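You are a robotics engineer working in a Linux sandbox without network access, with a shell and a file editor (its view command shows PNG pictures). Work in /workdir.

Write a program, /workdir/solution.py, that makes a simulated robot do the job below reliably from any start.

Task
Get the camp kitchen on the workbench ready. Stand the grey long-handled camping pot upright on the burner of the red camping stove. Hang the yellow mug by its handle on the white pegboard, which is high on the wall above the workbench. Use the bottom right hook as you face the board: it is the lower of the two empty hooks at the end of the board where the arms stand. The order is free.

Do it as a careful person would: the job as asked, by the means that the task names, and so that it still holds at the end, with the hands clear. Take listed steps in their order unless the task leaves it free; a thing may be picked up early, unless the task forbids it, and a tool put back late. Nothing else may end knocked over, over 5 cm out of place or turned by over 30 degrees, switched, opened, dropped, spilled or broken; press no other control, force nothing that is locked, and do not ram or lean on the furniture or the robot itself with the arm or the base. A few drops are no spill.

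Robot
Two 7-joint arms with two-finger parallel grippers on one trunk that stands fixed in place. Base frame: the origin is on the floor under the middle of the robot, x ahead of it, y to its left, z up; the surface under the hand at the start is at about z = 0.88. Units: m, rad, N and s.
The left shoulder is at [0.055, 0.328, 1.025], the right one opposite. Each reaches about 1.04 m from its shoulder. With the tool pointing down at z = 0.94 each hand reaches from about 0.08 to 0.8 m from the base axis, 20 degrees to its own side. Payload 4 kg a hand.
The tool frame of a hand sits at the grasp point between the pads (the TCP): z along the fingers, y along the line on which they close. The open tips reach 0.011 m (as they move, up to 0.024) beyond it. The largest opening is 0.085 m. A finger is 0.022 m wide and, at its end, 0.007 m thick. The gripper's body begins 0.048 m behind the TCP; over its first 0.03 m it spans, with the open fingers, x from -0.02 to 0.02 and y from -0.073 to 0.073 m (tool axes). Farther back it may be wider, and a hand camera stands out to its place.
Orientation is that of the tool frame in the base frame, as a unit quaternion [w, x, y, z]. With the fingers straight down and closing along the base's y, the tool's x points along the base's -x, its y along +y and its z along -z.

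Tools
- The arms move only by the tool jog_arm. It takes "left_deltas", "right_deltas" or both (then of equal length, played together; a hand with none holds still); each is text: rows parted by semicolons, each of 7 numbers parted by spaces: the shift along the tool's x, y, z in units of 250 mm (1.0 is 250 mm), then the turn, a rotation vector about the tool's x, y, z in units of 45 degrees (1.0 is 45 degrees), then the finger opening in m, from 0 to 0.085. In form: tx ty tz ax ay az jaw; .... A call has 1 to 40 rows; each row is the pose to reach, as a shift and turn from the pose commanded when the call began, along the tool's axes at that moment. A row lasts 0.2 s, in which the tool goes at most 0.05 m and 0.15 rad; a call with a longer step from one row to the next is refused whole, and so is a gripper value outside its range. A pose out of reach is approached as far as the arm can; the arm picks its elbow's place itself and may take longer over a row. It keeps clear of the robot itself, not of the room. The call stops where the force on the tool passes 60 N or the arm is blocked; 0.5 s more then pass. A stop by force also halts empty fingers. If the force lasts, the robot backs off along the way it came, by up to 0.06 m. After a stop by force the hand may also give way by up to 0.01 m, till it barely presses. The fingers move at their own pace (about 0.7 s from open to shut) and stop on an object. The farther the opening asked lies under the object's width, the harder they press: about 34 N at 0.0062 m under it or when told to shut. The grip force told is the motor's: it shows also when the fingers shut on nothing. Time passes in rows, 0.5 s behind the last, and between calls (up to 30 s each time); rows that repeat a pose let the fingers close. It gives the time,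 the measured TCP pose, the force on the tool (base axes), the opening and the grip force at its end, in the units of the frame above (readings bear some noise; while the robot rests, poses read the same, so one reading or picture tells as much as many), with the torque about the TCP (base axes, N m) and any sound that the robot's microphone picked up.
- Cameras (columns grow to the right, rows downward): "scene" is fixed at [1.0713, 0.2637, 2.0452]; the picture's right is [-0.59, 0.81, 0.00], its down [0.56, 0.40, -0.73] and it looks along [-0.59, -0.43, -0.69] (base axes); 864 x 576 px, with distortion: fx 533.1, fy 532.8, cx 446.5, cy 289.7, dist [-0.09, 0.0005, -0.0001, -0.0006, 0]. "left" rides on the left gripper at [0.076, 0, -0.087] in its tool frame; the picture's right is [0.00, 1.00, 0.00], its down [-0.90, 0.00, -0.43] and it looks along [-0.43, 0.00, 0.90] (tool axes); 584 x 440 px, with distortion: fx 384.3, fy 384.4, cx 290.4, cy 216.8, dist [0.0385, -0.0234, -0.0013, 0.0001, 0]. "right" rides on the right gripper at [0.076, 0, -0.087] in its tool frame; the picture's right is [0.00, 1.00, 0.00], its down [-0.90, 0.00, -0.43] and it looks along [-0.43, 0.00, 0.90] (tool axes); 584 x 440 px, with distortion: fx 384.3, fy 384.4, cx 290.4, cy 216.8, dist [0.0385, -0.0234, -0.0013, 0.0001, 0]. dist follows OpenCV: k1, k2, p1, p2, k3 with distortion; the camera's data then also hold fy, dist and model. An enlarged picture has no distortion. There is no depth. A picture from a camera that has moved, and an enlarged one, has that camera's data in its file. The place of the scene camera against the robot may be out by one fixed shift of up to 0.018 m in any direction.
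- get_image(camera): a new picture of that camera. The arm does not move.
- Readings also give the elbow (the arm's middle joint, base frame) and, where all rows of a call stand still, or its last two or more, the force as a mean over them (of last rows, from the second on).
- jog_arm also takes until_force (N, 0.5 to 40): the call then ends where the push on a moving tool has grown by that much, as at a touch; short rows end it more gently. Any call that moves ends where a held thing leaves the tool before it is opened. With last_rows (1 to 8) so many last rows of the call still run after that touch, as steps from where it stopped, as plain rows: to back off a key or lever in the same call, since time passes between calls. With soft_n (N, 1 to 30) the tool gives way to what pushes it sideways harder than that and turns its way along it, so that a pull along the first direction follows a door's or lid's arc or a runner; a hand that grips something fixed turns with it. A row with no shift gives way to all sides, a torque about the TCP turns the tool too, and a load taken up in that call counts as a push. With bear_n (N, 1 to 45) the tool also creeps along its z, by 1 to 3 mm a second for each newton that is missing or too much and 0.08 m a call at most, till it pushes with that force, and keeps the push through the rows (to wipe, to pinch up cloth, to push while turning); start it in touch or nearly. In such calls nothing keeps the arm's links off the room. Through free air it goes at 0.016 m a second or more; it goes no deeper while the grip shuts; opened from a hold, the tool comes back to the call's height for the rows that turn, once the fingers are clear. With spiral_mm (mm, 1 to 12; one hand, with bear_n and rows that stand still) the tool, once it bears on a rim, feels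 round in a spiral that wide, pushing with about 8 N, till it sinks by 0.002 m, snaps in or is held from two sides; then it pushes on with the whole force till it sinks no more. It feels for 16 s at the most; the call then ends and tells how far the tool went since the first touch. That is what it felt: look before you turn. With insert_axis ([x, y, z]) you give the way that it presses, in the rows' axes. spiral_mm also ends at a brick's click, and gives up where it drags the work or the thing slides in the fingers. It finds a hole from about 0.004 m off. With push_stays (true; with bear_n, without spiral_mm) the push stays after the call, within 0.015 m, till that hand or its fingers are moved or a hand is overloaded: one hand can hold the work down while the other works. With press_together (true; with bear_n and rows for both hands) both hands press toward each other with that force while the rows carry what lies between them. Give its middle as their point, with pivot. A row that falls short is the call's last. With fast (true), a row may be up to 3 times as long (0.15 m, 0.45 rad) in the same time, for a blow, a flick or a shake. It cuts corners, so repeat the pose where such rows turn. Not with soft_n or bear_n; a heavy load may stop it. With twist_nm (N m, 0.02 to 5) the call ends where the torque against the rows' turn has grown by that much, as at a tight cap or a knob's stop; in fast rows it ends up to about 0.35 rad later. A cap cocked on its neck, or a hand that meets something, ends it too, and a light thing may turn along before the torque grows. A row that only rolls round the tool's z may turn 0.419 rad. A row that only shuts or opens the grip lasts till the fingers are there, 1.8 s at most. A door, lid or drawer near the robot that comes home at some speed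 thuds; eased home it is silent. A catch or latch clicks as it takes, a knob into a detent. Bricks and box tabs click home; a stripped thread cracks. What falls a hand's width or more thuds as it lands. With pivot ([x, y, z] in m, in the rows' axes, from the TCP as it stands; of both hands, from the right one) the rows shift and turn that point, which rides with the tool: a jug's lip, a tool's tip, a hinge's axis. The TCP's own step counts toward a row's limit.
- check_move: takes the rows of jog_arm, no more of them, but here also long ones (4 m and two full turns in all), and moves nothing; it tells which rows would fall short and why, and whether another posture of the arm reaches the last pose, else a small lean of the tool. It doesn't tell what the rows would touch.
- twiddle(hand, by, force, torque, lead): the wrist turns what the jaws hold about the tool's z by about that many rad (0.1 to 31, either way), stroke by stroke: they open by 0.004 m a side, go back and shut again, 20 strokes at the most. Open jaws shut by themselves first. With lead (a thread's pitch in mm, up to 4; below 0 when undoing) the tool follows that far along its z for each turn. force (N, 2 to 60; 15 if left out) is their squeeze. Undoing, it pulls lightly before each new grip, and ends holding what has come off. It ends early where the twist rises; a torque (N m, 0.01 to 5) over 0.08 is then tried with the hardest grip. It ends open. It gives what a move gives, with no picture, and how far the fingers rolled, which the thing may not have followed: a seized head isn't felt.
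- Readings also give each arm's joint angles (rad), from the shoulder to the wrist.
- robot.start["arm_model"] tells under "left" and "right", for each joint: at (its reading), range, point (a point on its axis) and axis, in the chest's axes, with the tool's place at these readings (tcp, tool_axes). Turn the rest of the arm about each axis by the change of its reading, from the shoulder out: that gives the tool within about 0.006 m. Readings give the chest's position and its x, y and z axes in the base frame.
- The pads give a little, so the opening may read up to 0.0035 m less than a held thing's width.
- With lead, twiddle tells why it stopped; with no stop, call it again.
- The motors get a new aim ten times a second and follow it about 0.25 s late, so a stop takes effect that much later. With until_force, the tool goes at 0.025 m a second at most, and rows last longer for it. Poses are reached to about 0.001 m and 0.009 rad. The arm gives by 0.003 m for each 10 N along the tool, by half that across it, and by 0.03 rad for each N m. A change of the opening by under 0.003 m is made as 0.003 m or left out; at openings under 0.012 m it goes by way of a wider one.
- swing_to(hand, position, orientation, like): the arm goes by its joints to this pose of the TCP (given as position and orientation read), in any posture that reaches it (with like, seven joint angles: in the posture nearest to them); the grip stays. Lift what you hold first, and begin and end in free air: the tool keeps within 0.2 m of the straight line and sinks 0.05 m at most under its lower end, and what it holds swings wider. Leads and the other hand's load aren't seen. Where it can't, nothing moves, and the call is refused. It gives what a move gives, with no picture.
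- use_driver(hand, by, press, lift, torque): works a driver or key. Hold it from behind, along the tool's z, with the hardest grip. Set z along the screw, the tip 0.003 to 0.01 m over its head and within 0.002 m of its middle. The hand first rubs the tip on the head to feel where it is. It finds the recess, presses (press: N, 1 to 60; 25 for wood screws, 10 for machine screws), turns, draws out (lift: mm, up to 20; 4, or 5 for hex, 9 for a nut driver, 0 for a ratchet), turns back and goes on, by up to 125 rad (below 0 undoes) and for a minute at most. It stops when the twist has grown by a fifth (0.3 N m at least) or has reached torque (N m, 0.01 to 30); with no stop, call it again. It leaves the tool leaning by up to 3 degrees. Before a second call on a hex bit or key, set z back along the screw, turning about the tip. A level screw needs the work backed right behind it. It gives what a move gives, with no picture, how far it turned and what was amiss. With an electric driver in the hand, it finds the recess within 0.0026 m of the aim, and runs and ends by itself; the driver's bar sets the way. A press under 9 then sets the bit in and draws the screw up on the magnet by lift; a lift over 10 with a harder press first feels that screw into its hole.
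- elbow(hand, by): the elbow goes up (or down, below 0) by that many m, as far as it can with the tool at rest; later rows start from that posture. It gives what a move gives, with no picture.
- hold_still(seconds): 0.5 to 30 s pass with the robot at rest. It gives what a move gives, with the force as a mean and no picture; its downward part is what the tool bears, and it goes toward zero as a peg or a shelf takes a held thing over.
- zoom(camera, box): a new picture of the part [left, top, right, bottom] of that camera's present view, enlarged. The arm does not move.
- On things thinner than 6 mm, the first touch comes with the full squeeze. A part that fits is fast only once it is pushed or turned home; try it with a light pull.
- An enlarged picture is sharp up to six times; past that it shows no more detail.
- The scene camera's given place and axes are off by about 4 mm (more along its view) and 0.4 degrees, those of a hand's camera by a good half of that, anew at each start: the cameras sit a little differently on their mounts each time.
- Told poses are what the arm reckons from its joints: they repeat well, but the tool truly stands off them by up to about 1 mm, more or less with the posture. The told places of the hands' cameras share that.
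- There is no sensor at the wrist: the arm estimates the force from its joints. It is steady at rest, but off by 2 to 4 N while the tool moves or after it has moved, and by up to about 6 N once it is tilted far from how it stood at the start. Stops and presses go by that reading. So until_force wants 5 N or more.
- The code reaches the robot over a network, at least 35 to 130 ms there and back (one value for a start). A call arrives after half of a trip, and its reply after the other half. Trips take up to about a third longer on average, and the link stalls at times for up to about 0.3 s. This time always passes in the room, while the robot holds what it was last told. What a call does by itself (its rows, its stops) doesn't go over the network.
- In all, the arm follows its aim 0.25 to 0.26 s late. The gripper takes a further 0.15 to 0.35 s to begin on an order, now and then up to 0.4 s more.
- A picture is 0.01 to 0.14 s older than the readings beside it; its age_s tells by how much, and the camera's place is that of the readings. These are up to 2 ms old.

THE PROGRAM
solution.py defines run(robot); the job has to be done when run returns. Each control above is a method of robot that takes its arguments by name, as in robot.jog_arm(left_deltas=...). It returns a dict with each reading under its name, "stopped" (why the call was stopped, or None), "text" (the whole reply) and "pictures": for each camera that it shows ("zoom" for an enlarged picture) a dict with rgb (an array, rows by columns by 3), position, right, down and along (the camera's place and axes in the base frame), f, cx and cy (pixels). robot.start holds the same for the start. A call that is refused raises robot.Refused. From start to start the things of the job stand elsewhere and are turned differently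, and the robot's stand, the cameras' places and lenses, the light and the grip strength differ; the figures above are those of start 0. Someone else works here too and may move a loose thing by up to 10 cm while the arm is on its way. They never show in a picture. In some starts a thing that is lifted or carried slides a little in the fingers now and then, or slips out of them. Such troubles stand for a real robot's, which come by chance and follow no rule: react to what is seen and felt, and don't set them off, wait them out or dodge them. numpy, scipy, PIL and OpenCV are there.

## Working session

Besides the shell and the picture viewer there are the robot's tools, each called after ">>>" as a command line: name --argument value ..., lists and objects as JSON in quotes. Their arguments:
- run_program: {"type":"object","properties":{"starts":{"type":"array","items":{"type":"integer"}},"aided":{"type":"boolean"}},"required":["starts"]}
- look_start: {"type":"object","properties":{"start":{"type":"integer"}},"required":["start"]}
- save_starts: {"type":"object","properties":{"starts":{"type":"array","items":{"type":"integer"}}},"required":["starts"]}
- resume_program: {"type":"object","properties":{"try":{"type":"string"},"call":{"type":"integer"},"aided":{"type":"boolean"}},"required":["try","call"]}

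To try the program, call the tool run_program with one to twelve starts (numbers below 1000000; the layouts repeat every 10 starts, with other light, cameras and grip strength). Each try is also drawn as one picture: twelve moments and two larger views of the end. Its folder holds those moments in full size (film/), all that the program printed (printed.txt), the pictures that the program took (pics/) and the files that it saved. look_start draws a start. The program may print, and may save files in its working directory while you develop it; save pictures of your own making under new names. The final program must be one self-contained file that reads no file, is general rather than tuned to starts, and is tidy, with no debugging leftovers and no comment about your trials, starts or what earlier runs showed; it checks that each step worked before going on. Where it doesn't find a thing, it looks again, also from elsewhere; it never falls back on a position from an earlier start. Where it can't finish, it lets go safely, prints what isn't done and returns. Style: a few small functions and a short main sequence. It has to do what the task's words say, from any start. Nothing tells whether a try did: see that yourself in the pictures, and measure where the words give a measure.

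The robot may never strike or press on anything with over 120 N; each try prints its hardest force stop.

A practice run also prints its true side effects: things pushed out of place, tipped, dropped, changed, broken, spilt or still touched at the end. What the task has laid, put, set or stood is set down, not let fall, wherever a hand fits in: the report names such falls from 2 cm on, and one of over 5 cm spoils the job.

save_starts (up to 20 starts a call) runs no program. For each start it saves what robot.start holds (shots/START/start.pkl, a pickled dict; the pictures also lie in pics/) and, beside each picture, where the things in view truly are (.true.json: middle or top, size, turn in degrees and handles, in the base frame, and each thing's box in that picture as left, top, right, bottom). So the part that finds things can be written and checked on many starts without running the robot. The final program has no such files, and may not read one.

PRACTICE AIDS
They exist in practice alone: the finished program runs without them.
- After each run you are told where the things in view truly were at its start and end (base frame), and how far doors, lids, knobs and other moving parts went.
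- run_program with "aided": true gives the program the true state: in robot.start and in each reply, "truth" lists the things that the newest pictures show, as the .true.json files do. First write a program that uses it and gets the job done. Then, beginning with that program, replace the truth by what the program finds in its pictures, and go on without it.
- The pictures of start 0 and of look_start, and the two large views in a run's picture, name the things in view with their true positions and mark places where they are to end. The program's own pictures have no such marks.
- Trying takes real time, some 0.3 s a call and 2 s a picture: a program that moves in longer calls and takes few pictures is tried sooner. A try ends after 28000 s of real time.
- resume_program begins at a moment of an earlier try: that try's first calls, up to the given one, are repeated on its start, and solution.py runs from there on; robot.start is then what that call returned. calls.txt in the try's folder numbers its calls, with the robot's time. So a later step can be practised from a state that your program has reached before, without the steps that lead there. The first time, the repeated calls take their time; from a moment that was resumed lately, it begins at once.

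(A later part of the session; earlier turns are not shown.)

```bash
cd /workdir; cat dev/kin.py; cat dev/k3.py; cat dev/tri.py; cat dev/mont.py; cat runs/005_start10/printed.txt
```

```text
exec(open('/workdir/dev/lib.py').read())
np.set_printoptions(precision=3,suppress=True,linewidth=200)
S=pickle.load(open('/workdir/shots/0/start.pkl','rb'))
M=S['arm_model']['right']; CH=np.array(S['chest position'])
AT=np.array(M['at']); PT=np.array(M['point'])+CH; AX=np.array(M['axis']); RNG=np.array(M['range'])
def fk(q):
    R=np.eye(3); t=np.zeros(3); P=[];A=[]
    for i in range(7):
        p=R@PT[i]+t; a=R@unit(AX[i]); P.append(p);A.append(a)
        Q=Rot.from_rotvec(a*(q[i]-AT[i])).as_matrix()
        R=Q@R; t=Q@(t-p)+p
    return R@(np.array(M['tcp'])+CH)+t, R@np.array(M['tool_axes']).T, np.array(P),np.array(A)
def ik(p,R,q0,qref=None,it=60,w=0.1):
    q=np.array(q0,float)
    for _ in range(it):
        x,Q,P,A=fk(q)
        e=np.r_[p-x,0.3*Rot.from_matrix(R@Q.T).as_rotvec()]
        J=np.vstack([np.cross(A,x-P).T,0.3*A.T])
        Ji=J.T@np.linalg.inv(J@J.T+1e-4*np.eye(6))
        d=Ji@e
        if qref is not None: d+= (np.eye(7)-Ji@J)@(qref-q)*w
        d*=min(1,0.3/np.abs(d).max())
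        q=np.clip(q+d,RNG[:,0]+0.02,RNG[:,1]-0.02)
        if qref is None and np.linalg.norm(e)<2e-4: break
    x,Q,P,A=fk(q)
    return q,np.linalg.norm(np.r_[p-x,0.3*Rot.from_matrix(R@Q.T).as_rotvec()])
def allsol(p,R,n=60,seed=0):
    rng=np.random.default_rng(seed); out=[]
    for _ in range(n):
        q0=rng.uniform(RNG[:,0],RNG[:,1]); q0[:4]=AT[:4]+rng.normal(0,0.6,4); q0=np.clip(q0,RNG[:,0],RNG[:,1])
        q,e=ik(p,R,q0)
        if e<1e-3: out.append((np.minimum(q-RNG[:,0],RNG[:,1]-q).min(),q,fk(q)[2][3]))
    return out
def Rz(a): return Rot.from_euler('z',a,degrees=True).as_matrix()
def Rx(a): return Rot.from_euler('x',a,degrees=True).as_matrix()
def Ry(a): return Rot.from_euler('y',a,degrees=True).as_matrix()
# mug frame: x=handle h, z=axis a, y = a x h = n
def grasp(phi,cam=1):
    f=np.radians(phi)
    t=np.array([0,-np.sin(f),-np.cos(f)])
    return np.array([-0.038,0,0.088]),frame(t,[0,cam,0])
exec(open('/workdir/dev/kin.py').read())
import re,sys
def swivel(q):
    x,Q,P,A=fk(q); s=P[1]; w=P[5]; u=unit(w-s); up=unit(np.array([0,0,1])-u*u[2]); e=P[3]-s
    return np.degrees(np.arctan2(e@np.cross(up,u),e@up))
def track(q,q1,mode):
    p0,R0=fk(q)[:2]; p1,R1=fk(q1)[:2]; r=Rot.from_matrix(R0.T@R1).as_rotvec()
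    n=int(max(2,np.linalg.norm(p1-p0)/0.02,np.linalg.norm(r)/0.06))
    for k in range(1,n+1):
        q,e=ik(p0+(p1-p0)*k/n,R0@Rot.from_rotvec(r*k/n).as_matrix(),q)
    return q
def manip(q):
    x,Q,P,A=fk(q); J=np.vstack([np.cross(A,x-P).T,0.3*A.T]); return np.sqrt(np.linalg.det(J@J.T)),np.linalg.svd(J)[2][-1]
for f in sys.argv[1:]:
    qs=[AT]+[np.array(eval(m)) for m in re.findall(r' q (\[[^\]]*\])',open(f).read())]
    for a,b in zip(qs,qs[1:]):
        if np.abs(a-b).max()<0.05: continue
        c=track(a,b,0); m,nv=manip(b)
        if swivel(b+0.01*nv)<swivel(b): nv=-nv
        print(b,'swivel was %6.1f now %6.1f minnorm %6.1f | dmanip %7.3f  to-start %6.2f'%(swivel(a),swivel(b),swivel(c),(manip(b+0.01*nv)[0]-m)/0.01/m,nv@(AT-b)),nv)
exec(open('dev/lib.py').read())
np.set_printoptions(precision=4,suppress=True)
def ray(p,uv): return unit(p['right']*(uv[0]-p['cx'])/p['f']+p['down']*(uv[1]-p['cy'])/p['f']+p['along'])
def onplane(p,uv,ax,val):
    d=ray(p,uv); return p['position']+d*(val-p['position'][ax])/d[ax]
def tri(*a):
    A=np.zeros((3,3));b=np.zeros(3)
    for p,uv in a:
        d=ray(p,uv);M=np.eye(3)-np.outer(d,d);A+=M;b+=M@p['position']
    X=np.linalg.solve(A,b); return X,[np.linalg.norm(np.cross(X-p['position'],ray(p,uv))) for p,uv in a]
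L=lambda n:pickle.load(open(f'runs/002_start8/{n}.pkl','rb'))
s,h,m=L('z_hook'),L('hz_hook'),L('hz_mug')
pts={'near top':((188,261),(345/2,450/2)),'near root':((232,313),(345/2,335/2)),'near bend':((565,299),(650/2,508/2)),'near tip':((574,250),(689/2,657/2)),
'far top':((158,335),(461/2,425/2)),'far root':((203,386),(463/2,313/2)),'far bend':((541,374),(783/2,470/2)),'far tip':((551,325),(818/2,619/2))}
for k,(a,b) in pts.items():
    x=0.632+(-0.0127 if 'near' in k else 0.0127)
    print(k,*tri((s,a),(h,b)), onplane(h,b,0,x),onplane(s,a,0,x))
print('mug')
for k,uv in {'hole low in':(486,377),'hole low out':(362,400),'hole up out':(343,500),'hole up in':(473,517),'outer':(287,490),'top':(420,575),'bottom':(420,333)}.items():
    print(k,onplane(m,np.array(uv)/2,0,0.78)-[0.78,-0.1195,0.888])
for uv in [(468,610),(489,610),(905,610),(930,610),(700,442),(700,461),(700,762),(700,776)]: print(onplane(m,np.array(uv)/2,2,0.983))
import sys
from PIL import Image
out,cols,w=sys.argv[1],int(sys.argv[2]),int(sys.argv[3])
ims=[Image.open(f).convert('RGB') for f in sys.argv[4:]]
ims=[i.resize((w,int(i.height*w/i.width)),Image.LANCZOS) for i in ims]
h=max(i.height for i in ims)
M=Image.new('RGB',(w*cols,h*((len(ims)+cols-1)//cols)))
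for k,i in enumerate(ims): M.paste(i,((k%cols)*w,(k//cols)*h))
M.save(out)
go [ 0.38 -0.25  1.17] err [ 0.0002 -0.0001  0.0006] ang 0.003 stop None elbow [0.0682, -0.2489, 1.4381] q [-1.831, -0.178, -1.78, 1.393, -0.175, 1.707, -1.543] F [2.2, 1.0, -1.1] w 0.0851 pics []
go [ 0.42 -0.2   1.17] err [ 0.0002  0.0002 -0.0006] ang 0.003 stop None elbow [0.1108, -0.2212, 1.4281] q [-2.138, -0.274, -2.131, 1.251, -0.234, 1.74, -0.4] F [-1.0, 2.8, 0.2] w 0.0851 pics []
go [ 0.398 -0.073  1.034] err [-0.0001  0.0002  0.0003] ang 0.007 stop None elbow [0.1029, -0.1619, 1.4081] q [-1.913, -0.41, -2.206, 1.529, -0.34, 1.372, -0.614] F [-0.9, 0.8, 0.6] w 0.0347 pics []
go [ 0.398 -0.073  0.954] err [ 0.0009 -0.001   0.0002] ang 0.003 stop None elbow [0.119, -0.1351, 1.393] q [-1.943, -0.492, -2.244, 1.7, -0.421, 1.155, -0.534] F [1.8, -0.5, 0.6] w 0.0347 pics []
go [ 0.398 -0.073  0.954] err [-0.0004  0.0001  0.0017] ang 0.018 stop None elbow [0.1181, -0.132, 1.392] q [-1.934, -0.499, -2.241, 1.684, -0.41, 1.173, -0.552] F [2.4, 1.7, 3.7] w 0.0056 pics []
go [ 0.398 -0.073  1.094] err [-0.0007 -0.001  -0.0017] ang 0.026 stop None elbow [0.098, -0.1762, 1.4151] q [-1.913, -0.372, -2.19, 1.386, -0.311, 1.532, -0.649] F [3.1, 0.2, -3.4] w 0.0032 pics []
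go [ 0.491 -0.345  1.092] err [-0.0008 -0.0003  0.0026] ang 0.011 stop None elbow [0.1941, -0.24, 1.4141] q [-2.648, -0.38, -2.265, 1.346, -0.281, 1.545, 0.696] F [-1.0, 0.8, -3.3] w 0.0032 pics []
go [ 0.491 -0.345  1.067] err [ 0.0009 -0.0013  0.0069] ang 0.023 stop None elbow [0.1908, -0.236, 1.414] q [-2.62, -0.379, -2.248, 1.422, -0.284, 1.452, 0.709] F [-1.1, -0.6, 10.9] w 0.0028 pics []
go [ 0.491 -0.345  1.047] err [ 0.001  -0.0012  0.0278] ang 0.006 stop stopped in row 3 (right hand): the force on the tool changed by as much as was asked; the commanded pose now lies on the row's line, as far along as the tool got elbow [0.1931, -0.2351, 1.4128] q [-2.616, -0.384, -2.241, 1.415, -0.288, 1.463, 0.71] F [-1.1, -0.1, 0.1] w 0.0028 pics []
go [ 0.492 -0.346  1.075] err [ 0.0006  0.001  -0.0011] ang 0.018 stop None elbow [0.199, -0.235, 1.4109] q [-2.635, -0.398, -2.246, 1.4, -0.304, 1.485, 0.721] F [-0.5, -0.2, 0.7] w 0.0347 pics []
go [ 0.491 -0.345  1.157] err [-0.0006 -0.0003  0.0004] ang 0.003 stop None elbow [0.1961, -0.244, 1.4138] q [-2.677, -0.379, -2.241, 1.145, -0.293, 1.74, 0.695] F [1.0, 0.4, 1.4] w 0.0347 pics []
go [ 0.55 -0.15  1.18] err [-0.0004  0.0006 -0.0013] ang 0.004 stop None elbow [0.1119, -0.1042, 1.3762] q [-1.855, -0.569, -1.892, 1.148, -0.07, 1.377, -0.902] F [-0.3, -1.2, -3.5] w 0.0851 pics []
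go [ 0.71  -0.061  1.094] err [ 0.0003 -0.0006 -0.0001] ang 0.004 stop None elbow [0.302, -0.069, 1.249] q [-2.361, -0.995, -2.112, 0.41, -0.323, 1.599, -1.005] F [-0.7, -1.2, -1.4] w 0.0851 pics []
go [ 0.754 -0.097  1.012] err [-0.      0.0012  0.0004] ang 0.002 stop None elbow [0.316, -0.0648, 1.2282] q [-2.381, -1.054, -2.143, 0.611, -0.328, 1.349, -0.974] F [-2.2, 0.3, 1.1] w 0.0851 pics []
go [ 0.78  -0.12   0.963] err [ 0.0002 -0.0001 -0.0001] ang 0.002 stop None elbow [0.3361, -0.0681, 1.2051] q [-2.421, -1.115, -2.147, 0.653, -0.367, 1.243, -0.953] F [0.1, -0.3, -1.4] w 0.0851 pics []
    at w 0.0851 grip 0.1 F [0.1, 0.1, -1.8] T [0.25, -0.1, 0.21] z 0.9633 {'centre': [0.78, -0.139, 0.936], 'yaw': -90.0, 'tilt': 0, 'foot_top_z': [0.888, 0.983], 'handles': [[0.78, -0.191, 0.942]]}
go [ 0.78  -0.12   0.963] err [0.     0.0001 0.0003] ang 0.003 stop None elbow [0.335, -0.067, 1.205] q [-2.419, -1.115, -2.145, 0.654, -0.367, 1.241, -0.953] F [-0.1, -0.1, -1.7] w 0.0794 pics []
    closed w 0.0794 grip 27.5 F [-0.3, -0.2, -1.8] T [0.26, -0.14, 0.27] z 0.9633 {'centre': [0.78, -0.139, 0.936], 'yaw': -90.0, 'tilt': 0, 'foot_top_z': [0.888, 0.983], 'handles': [[0.78, -0.191, 0.942]]}
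go [ 0.78  -0.12   0.983] err [-0.0001  0.     -0.001 ] ang 0.004 stop None elbow [0.338, -0.0729, 1.2101] q [-2.435, -1.103, -2.14, 0.606, -0.368, 1.292, -0.948] F [-0.1, -1.5, -4.6] w 0.0794 pics []
    lift w 0.0794 grip 27.8 F [0.0, -1.8, -4.4] T [0.29, 0.17, 0.1] z 0.9824 {'centre': [0.78, -0.139, 0.955], 'yaw': -90.0, 'tilt': 0, 'foot_top_z': [0.907, 1.002], 'handles': [[0.78, -0.191, 0.961]]}
go [ 0.73  -0.12   1.113] err [ 0.0003 -0.0005  0.0007] ang 0.000 stop None elbow [0.308, -0.093, 1.2702] q [-2.423, -0.937, -2.117, 0.49, -0.319, 1.531, -0.902] F [-1.8, 0.0, -4.0] w 0.0794 pics []
go [ 0.399 -0.138  1.105] err [-0.001   0.0006 -0.0014] ang 0.008 stop None elbow [0.09, -0.4449, 1.429] q [-1.18, 0.295, -2.208, 1.993, 0.822, 1.019, -1.159] F [0.6, -0.3, -4.1] w 0.0794 pics []
go [ 0.399 -0.138  0.965] err [-0.0005 -0.0002  0.0013] ang 0.009 stop None elbow [0.032, -0.2818, 1.4419] q [-1.288, -0.113, -1.894, 2.321, 0.59, 0.272, -0.991] F [0.6, 1.1, -4.2] w 0.0794 pics []
    over w 0.0794 grip 27.3 F [1.0, 1.1, -4.5] T [-0.23, 0.24, 0.02] z 0.9663 {'centre': [0.413, -0.151, 0.939], 'yaw': -40.0, 'tilt': 0, 'foot_top_z': [0.891, 0.986], 'handles': [[0.454, -0.184, 0.945]]}
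go [ 0.399 -0.138  0.945] err [-0.0003 -0.0005  0.0106] ang 0.003 stop stopped in row 8 (right hand): the force on the tool changed by as much as was asked; the commanded pose now lies on the row's line, as far along as the tool got elbow [0.0321, -0.264, 1.4401] q [-1.368, -0.154, -1.946, 2.344, 0.539, 0.211, -0.948] F [0.7, 0.2, -3.4] w 0.0794 pics []
go [ 0.399 -0.138  0.956] err [ 0.0001  0.0003 -0.0001] ang 0.000 stop None elbow [0.0318, -0.2631, 1.4398] q [-1.372, -0.155, -1.95, 2.344, 0.538, 0.209, -0.946] F [0.9, 0.1, 0.0] w 0.0851 pics []
go [ 0.354 -0.146  1.02 ] err [ 0.0011 -0.0002  0.    ] ang 0.002 stop None elbow [0.0979, -0.4381, 1.4301] q [-1.096, 0.286, -2.183, 2.279, 0.995, 0.862, -1.501] F [1.2, -0.9, -0.7] w 0.0851 pics []
    put w 0.0851 grip 0.1 F [0.8, -1.4, -0.6] T [0.19, 0.02, 0.1] z 1.0205 {'centre': [0.413, -0.15, 0.928], 'yaw': -40.0, 'tilt': 0, 'foot_top_z': [0.88, 0.975], 'handles': [[0.453, -0.184, 0.934]]}
go [ 0.398 -0.117  1.085] err [-0.0318 -0.0253 -0.0463] ang 0.708 stop stopped in row 4 (right hand): the arm was blocked (upper arm on something outside); the commanded pose is now the measured one elbow [0.1209, -0.441, 1.426] q [-0.955, 0.318, -2.007, 2.101, 0.805, 0.986, -1.073] F [-0.5, -0.5, 1.2] w 0.0851 pics []
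go [ 0.398 -0.016  1.055] err [-0.0056 -0.0198 -0.003 ] ang 0.291 stop None elbow [0.1548, 0.0001, 1.2679] q [1.314, 0.942, 0.908, 0.894, 0.016, 2.053, 0.869] F [-2.3, 1.4, -1.6] w 0.0851 pics []
go [ 0.398 -0.077  0.99 ] err [ 0.0003 -0.0001  0.0001] ang 0.007 stop None elbow [0.1502, 0.0222, 1.237] q [1.342, 1.031, 0.831, 1.103, 0.15, 1.892, 1.009] F [-0.8, -0.9, -0.9] w 0.0851 pics []
go [ 0.398 -0.137  0.955] err [-0.0002 -0.0002  0.0002] ang 0.003 stop None elbow [0.1409, 0.0152, 1.251] q [1.361, 0.991, 0.845, 1.375, 0.159, 1.656, 0.979] F [-1.4, 1.2, -3.2] w 0.0851 pics []
    at w 0.0851 grip 0.1 F [-1.5, 1.2, -3.1] T [-0.26, -0.34, 0.13] z 0.9553 {'centre': [0.413, -0.15, 0.928], 'yaw': -40.0, 'tilt': 0, 'foot_top_z': [0.88, 0.975], 'handles': [[0.453, -0.184, 0.934]]}
go [ 0.398 -0.137  0.955] err [-0.0001  0.0001  0.0005] ang 0.000 stop None elbow [0.1409, 0.0152, 1.251] q [1.363, 0.991, 0.846, 1.375, 0.161, 1.658, 0.977] F [-1.6, 1.1, -0.8] w 0.0794 pics []
    closed w 0.0794 grip 28.1 F [-1.9, 1.0, -0.8] T [-0.26, -0.29, 0.15] z 0.9555 {'centre': [0.412, -0.151, 0.928], 'yaw': -40.0, 'tilt': 0, 'foot_top_z': [0.88, 0.975], 'handles': [[0.452, -0.185, 0.934]]}
go [ 0.398 -0.137  0.975] err [ 0.0003  0.0005 -0.0009] ang 0.003 stop None elbow [0.1389, 0.0092, 1.262] q [1.363, 0.962, 0.85, 1.36, 0.182, 1.689, 0.991] F [-0.6, 1.5, -4.8] w 0.0794 pics []
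    lift w 0.0794 grip 27.4 F [-0.5, 1.4, -4.8] T [-0.08, -0.01, -0.06] z 0.9739 {'centre': [0.413, -0.151, 0.946], 'yaw': -40.0, 'tilt': 0, 'foot_top_z': [0.898, 0.994], 'handles': [[0.453, -0.185, 0.953]]}
go [ 0.428 -0.137  1.205] err [-0.002   0.0001 -0.0157] ang 0.003 stop None elbow [0.147, 0.0151, 1.25] q [1.354, 0.991, 1.532, 0.899, 0.061, 2.051, 1.681] F [-1.3, -0.5, -4.7] w 0.0794 pics []
go [ 0.55 -0.33  1.4 ] err [ 0.     -0.0001  0.0009] ang 0.002 stop None elbow [0.1411, 0.0419, 1.2041] q [1.396, 1.119, 2.136, 1.541, 0.075, 0.689, 0.737] F [-0.3, 0.1, -6.6] w 0.0794 pics []
go [ 0.607 -0.448  1.538] err [-0.0007 -0.0008 -0.0002] ang 0.001 stop None elbow [0.2161, -0.0699, 1.316] q [1.079, 0.791, 2.016, 1.147, 0.094, 0.689, 0.888] F [-3.0, -0.9, -3.4] w 0.0794 pics []
    pre w 0.0794 grip 27.0 F [-2.8, -1.2, -3.8] T [0.47, 0.32, 0.45] z 1.5371 {'centre': [0.639, -0.458, 1.554], 'yaw': -88.0, 'tilt': 90, 'foot_top_z': [1.482, 1.625], 'handles': [[0.633, -0.484, 1.6]]}
go [ 0.607 -0.478  1.534] err [-0.0003  0.0005 -0.0002] ang 0.001 stop None elbow [0.22, -0.079, 1.323] q [1.052, 0.77, 2.002, 1.192, 0.101, 0.618, 0.89] F [-2.2, 1.9, -5.1] w 0.0794 pics []
go [ 0.607 -0.501  1.525] err [-0.0002 -0.0005 -0.0008] ang 0.003 stop None elbow [0.223, -0.0841, 1.325] q [1.033, 0.761, 1.991, 1.246, 0.105, 0.55, 0.887] F [-1.1, 0.2, -5.1] w 0.0794 pics []
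go [ 0.607 -0.52   1.507] err [0.     0.0007 0.0007] ang 0.001 stop None elbow [0.2269, -0.0838, 1.3231] q [1.021, 0.77, 1.988, 1.316, 0.106, 0.475, 0.871] F [-0.1, 0.1, -5.3] w 0.0794 pics []
go [ 0.607 -0.566  1.497] err [ 0.     -0.0006  0.0004] ang 0.008 stop None elbow [0.364, -0.0911, 1.1901] q [0.705, 1.154, 2.154, 1.712, 0.031, -0.321, 0.752] F [-0.3, 0.4, -2.9] w 0.0794 pics []
    in w 0.0794 grip 26.5 F [-0.1, 0.3, -3.4] T [0.52, 0.21, 0.04] z 1.4971 {'centre': [0.64, -0.567, 1.516], 'yaw': 57.0, 'tilt': 89, 'foot_top_z': [1.455, 1.577], 'handles': [[0.634, -0.566, 1.568]]}
go [ 0.607 -0.566  1.478] err [-0.0005 -0.0006  0.0127] ang 0.011 stop stopped in row 10 (right hand): the force on the tool changed by as much as was asked; the commanded pose now lies on the row's line, as far along as the tool got elbow [0.368, -0.09, 1.182] q [0.7, 1.175, 2.155, 1.726, 0.014, -0.326, 0.745] F [-2.8, 0.8, -2.1] w 0.0794 pics []
    down w 0.0794 grip 26.8 F [-3.0, 0.5, -2.0] T [0.64, 0.09, 0.05] z 1.4907 {'centre': [0.639, -0.566, 1.51], 'yaw': 68.0, 'tilt': 89, 'foot_top_z': [1.449, 1.571], 'handles': [[0.633, -0.565, 1.562]]}
go [ 0.606 -0.567  1.491] err [ 0.0006  0.0008 -0.0001] ang 0.014 stop None elbow [0.364, -0.089, 1.1879] q [0.71, 1.159, 2.149, 1.731, 0.028, -0.337, 0.749] F [-1.8, 1.3, -2.2] w 0.0851 pics []
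    open w 0.0851 grip 0.0 F [-1.6, 1.4, -2.3] T [0.48, -0.06, 0.01] z 1.4906 {'centre': [0.638, -0.565, 1.509], 'yaw': -5.0, 'tilt': 88, 'foot_top_z': [1.448, 1.571], 'handles': [[0.633, -0.565, 1.562]]}
go [ 0.592 -0.546  1.474] err [-0.     -0.0004 -0.    ] ang 0.000 stop None elbow [0.3531, -0.0669, 1.1741] q [0.771, 1.196, 2.171, 1.815, 0.028, -0.353, 0.75] F [-2.2, -0.1, -1.7] w 0.0851 pics []
    out w 0.0851 grip 0.1 F [-1.9, 0.1, -1.8] T [0.43, -0.17, 0.24] z 1.474 {'centre': [0.638, -0.565, 1.509], 'yaw': -5.0, 'tilt': 88, 'foot_top_z': [1.448, 1.571], 'handles': [[0.633, -0.565, 1.562]]}
go [ 0.557 -0.5    1.435] err [-0.0002  0.0003  0.0002] ang 0.000 stop None elbow [0.3191, -0.0179, 1.137] q [0.916, 1.288, 2.218, 1.99, 0.028, -0.365, 0.757] F [-1.9, 0.6, -1.4] w 0.0851 pics []
    out w 0.0851 grip 0.1 F [-1.5, 0.6, -0.8] T [0.47, -0.06, 0.18] z 1.4348 {'centre': [0.638, -0.565, 1.509], 'yaw': -5.0, 'tilt': 88, 'foot_top_z': [1.448, 1.571], 'handles': [[0.633, -0.565, 1.562]]}
    later w 0.0851 grip 0.0 F [-1.5, 0.4, -0.9] T [0.46, -0.09, 0.18] z 1.4348 {'centre': [0.638, -0.565, 1.509], 'yaw': -5.0, 'tilt': 88, 'foot_top_z': [1.448, 1.571], 'handles': [[0.633, -0.565, 1.562]]}
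```

View /workdir/start0/pics/000_scene.png

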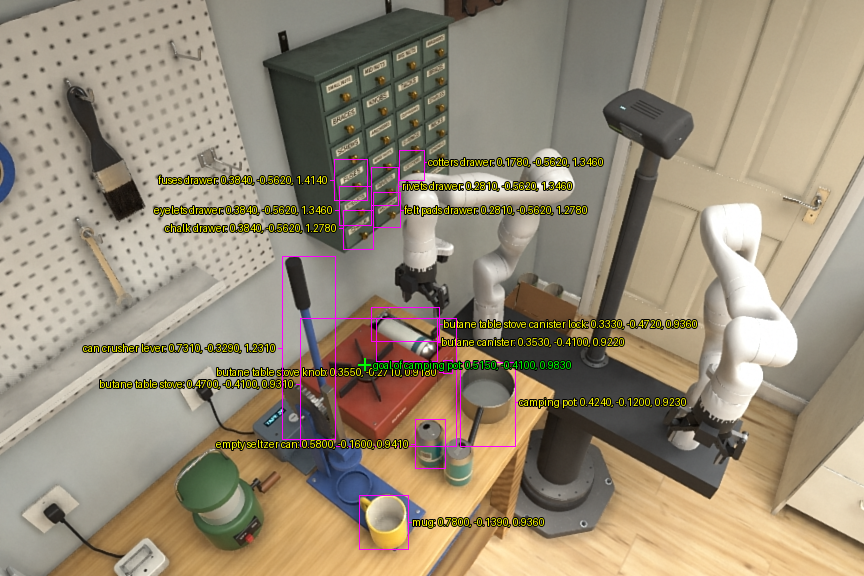

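```bash
cd /workdir; ls runs/005_start10 runs/005_start10/film runs/003_start0; python3 dev/mont.py dev/m0.png 4 430 $(for i in 0 1 2 3 4 5 6 7 8 9 10 11; do ls shots/$i/pics/*scene.png; done)
```

```text
runs/003_start0:
calls.txt
film
film.png
hook0.pkl
hook0.png
hook0_z.pkl
hook0_z.png
hook1.pkl
hook1.png
hook1_z.pkl
hook1_z.png
hook2.pkl
hook2.png
hook2_z.pkl
hook2_z.png
hook3.pkl
hook3.png
hook3_z.pkl
hook3_z.png
mug2_at.pkl
mug2_at.png
mug2_lift.pkl
mug2_lift.png
mug2_pre.pkl
mug2_pre.png
mug_at.pkl
mug_at.png
mug_hi.pkl
mug_hi.png
mug_lift.pkl
mug_lift.png
mug_over.pkl
mug_over.png
mug_pre.pkl
mug_pre.png
pics
pot_at.pkl
pot_at.png
pot_done.pkl
pot_done.png
pot_hi.pkl
pot_hi.png
pot_lift.pkl
pot_lift.png
pot_over.pkl
pot_over.png
pot_pre.pkl
pot_pre.png
printed.txt
s_hook.pkl
s_hook.png
s_mug2.pkl
s_mug2.png
s_over.pkl
s_over.png
solution.py
wall1.pkl
wall1.png
wall2.pkl
wall2.png
wall3.pkl
wall3.png

runs/005_start10:
calls.txt
film
film.png
hung.pkl
hung.png
mug2_at.pkl
mug2_at.png
mug2_hi.pkl
mug2_hi.png
mug2_lift.pkl
mug2_lift.png
mug2_pre.pkl
mug2_pre.png
mug_at.pkl
mug_at.png
mug_hi.pkl
mug_hi.png
mug_lift.pkl
mug_lift.png
mug_over.pkl
mug_over.png
mug_pre.pkl
mug_pre.png
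pics
pre_hook.pkl
pre_hook.png
printed.txt
s_hung.pkl
s_hung.png
s_pre.pkl
s_pre.png
s_thread0.pkl
s_thread0.png
s_thread1.pkl
s_thread1.png
s_thread2.pkl
s_thread2.png
s_thread3.pkl
s_thread3.png
solution.py
thread0.pkl
thread0.png
thread1.pkl
thread1.png
thread2.pkl
thread2.png
thread3.pkl
thread3.png
way.pkl
way.png

runs/005_start10/film:
00_0s.png
01_17s.png
02_30s.png
03_37s.png
04_45s.png
05_59s.png
06_65s.png
07_76s.png
08_86s.png
09_96s.png
10_102s.png
11_109s.png
```

View /workdir/dev/m0.png

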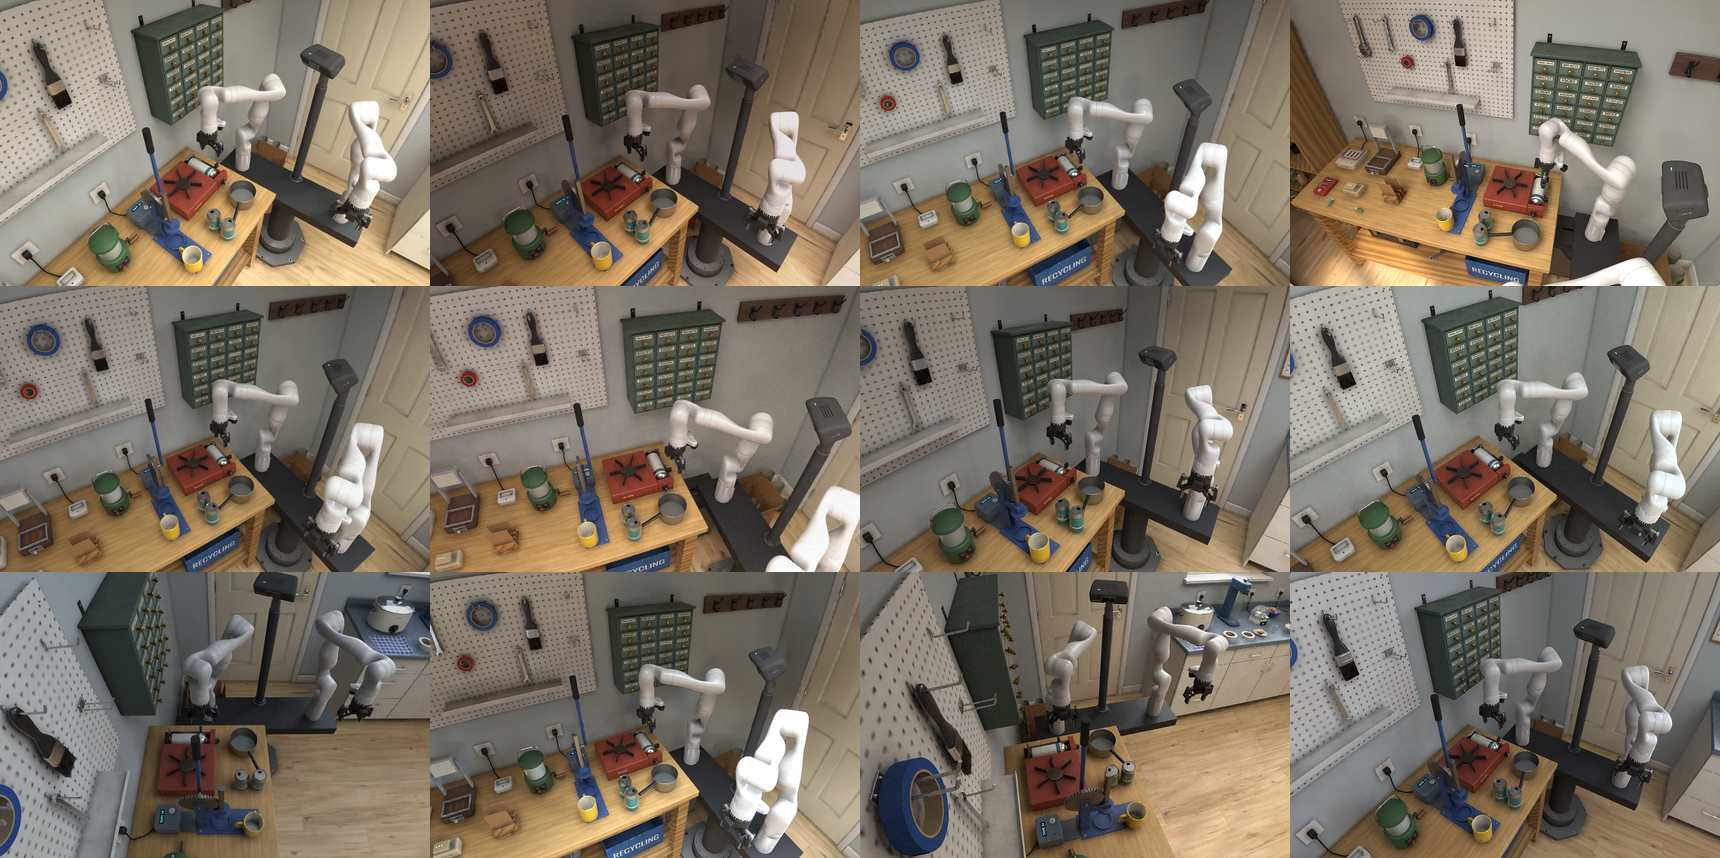

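```bash
cd /workdir; python3 dev/mont.py dev/m1.png 4 430 runs/003_start0/{pot_hi,pot_pre,pot_at,pot_lift,pot_over,pot_done}.png runs/005_start10/{mug_hi,mug_pre,mug_at,mug_over,mug2_hi,mug2_pre,mug2_lift,way,pre_hook,hung}.png; cat shots/0/pics/*scene*.true.json | head -c 3000
```

```text
{"time_s": 0.0, "things": [{"name": "camping pot", "centre": [0.424, -0.12, 0.923], "size": [0.14, 0.247, 0.086], "yaw": 110.0, "tilt": 0, "foot_top_z": [0.88, 0.966], "box": [460, 362, 515, 446]}, {"name": "butane table stove trivet", "top": [0.515, -0.41, 0.983], "size": [0.18, 0.18], "yaw": 180.0}, {"name": "mug", "centre": [0.78, -0.139, 0.936], "size": [0.119, 0.08, 0.095], "yaw": -90.0, "tilt": 0, "foot_top_z": [0.888, 0.983], "handles": [[0.78, -0.191, 0.942]], "box": [359, 495, 408, 549]}, {"name": "bottom right pegboard hook", "top": [0.632, -0.571, 1.553], "size": [0.006, 0.042], "yaw": 180.0}, {"name": "butane table stove knob", "centre": [0.355, -0.271, 0.918], "handles": [[0.355, -0.265, 0.918]], "moves": "turns", "axis": [0.0, -1.0, 0.0], "pivot": [0.355, -0.28, 0.918], "now": 0.0, "shut_open": [0.0, 180.0], "box": [443, 360, 452, 373]}, {"name": "butane canister", "centre": [0.353, -0.41, 0.922], "size": [0.068, 0.186, 0.068], "yaw": 180.0, "tilt": 3, "foot_top_z": [0.886, 0.958], "box": [376, 318, 437, 361]}, {"name": "butane table stove canister lock", "centre": [0.333, -0.472, 0.936], "handles": [[0.3, -0.355, 0.952]], "moves": "slides", "axis": [0.0, 1.0, 0.0], "now": 0.0, "shut_open": [0.0, 0.016], "box": [371, 307, 439, 341]}, {"name": "butane table stove", "centre": [0.47, -0.41, 0.931], "size": [0.33, 0.26, 0.103], "yaw": 180.0, "tilt": 0, "foot_top_z": [0.88, 0.983], "box": [300, 318, 456, 446]}, {"name": "chalk drawer", "centre": [0.384, -0.562, 1.278], "handles":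 [[0.384, -0.493, 1.276]], "moves": "slides", "axis": [0.0, 1.0, 0.0], "now": 0.0, "shut_open": [0.0, 0.105], "box": [343, 210, 373, 249]}, {"name": "felt pads drawer", "centre": [0.281, -0.562, 1.278], "handles": [[0.281, -0.493, 1.276]], "moves": "slides", "axis": [0.0, 1.0, 0.0], "now": 0.0, "shut_open": [0.0, 0.105], "box": [373, 192, 400, 227]}, {"name": "eyelets drawer", "centre": [0.384, -0.562, 1.346], "handles": [[0.384, -0.493, 1.344]], "moves": "slides", "axis": [0.0, 1.0, 0.0], "now": 0.0, "shut_open": [0.0, 0.105], "box": [339, 186, 371, 225]}, {"name": "rivets drawer", "centre": [0.281, -0.562, 1.346], "handles": [[0.281, -0.493, 1.344]], "moves": "slides", "axis": [0.0, 1.0, 0.0], "now": 0.0, "shut_open": [0.0, 0.105], "box": [371, 167, 398, 205]}, {"name": "empty seltzer can", "centre": [0.58, -0.16, 0.941], "size": [0.066, 0.066, 0.122], "yaw": -20.0, "tilt": 0, "foot_top_z": [0.88, 1.002], "box": [415, 419, 445, 468]}, {"name": "fuses drawer", "centre": [0.384, -0.562, 1.414], "handles": [[0.384, -0.493, 1.412]], "moves": "slides", "axis": [0.0, 1.0, 0.0], "now": 0.0, "shut_open": [0.0, 0.105], "box": [334, 159, 367, 200]}, {"name": "cotters drawer", "centre": [0.178, -0.562, 1.346], "handles": [[0.178, -0.493, 1.344]], "moves": "slides", "axis": [0.0, 1.0, 0.0], "now": 0.0, "shut_open": [0.0, 0.105], "box": [399, 150, 424, 180]}, {"name": "can crusher lever", "centre": [0.731, -0.329, 1.231], "handles": [[0.705, -0.322, 1.453]], "moves": "turns
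```

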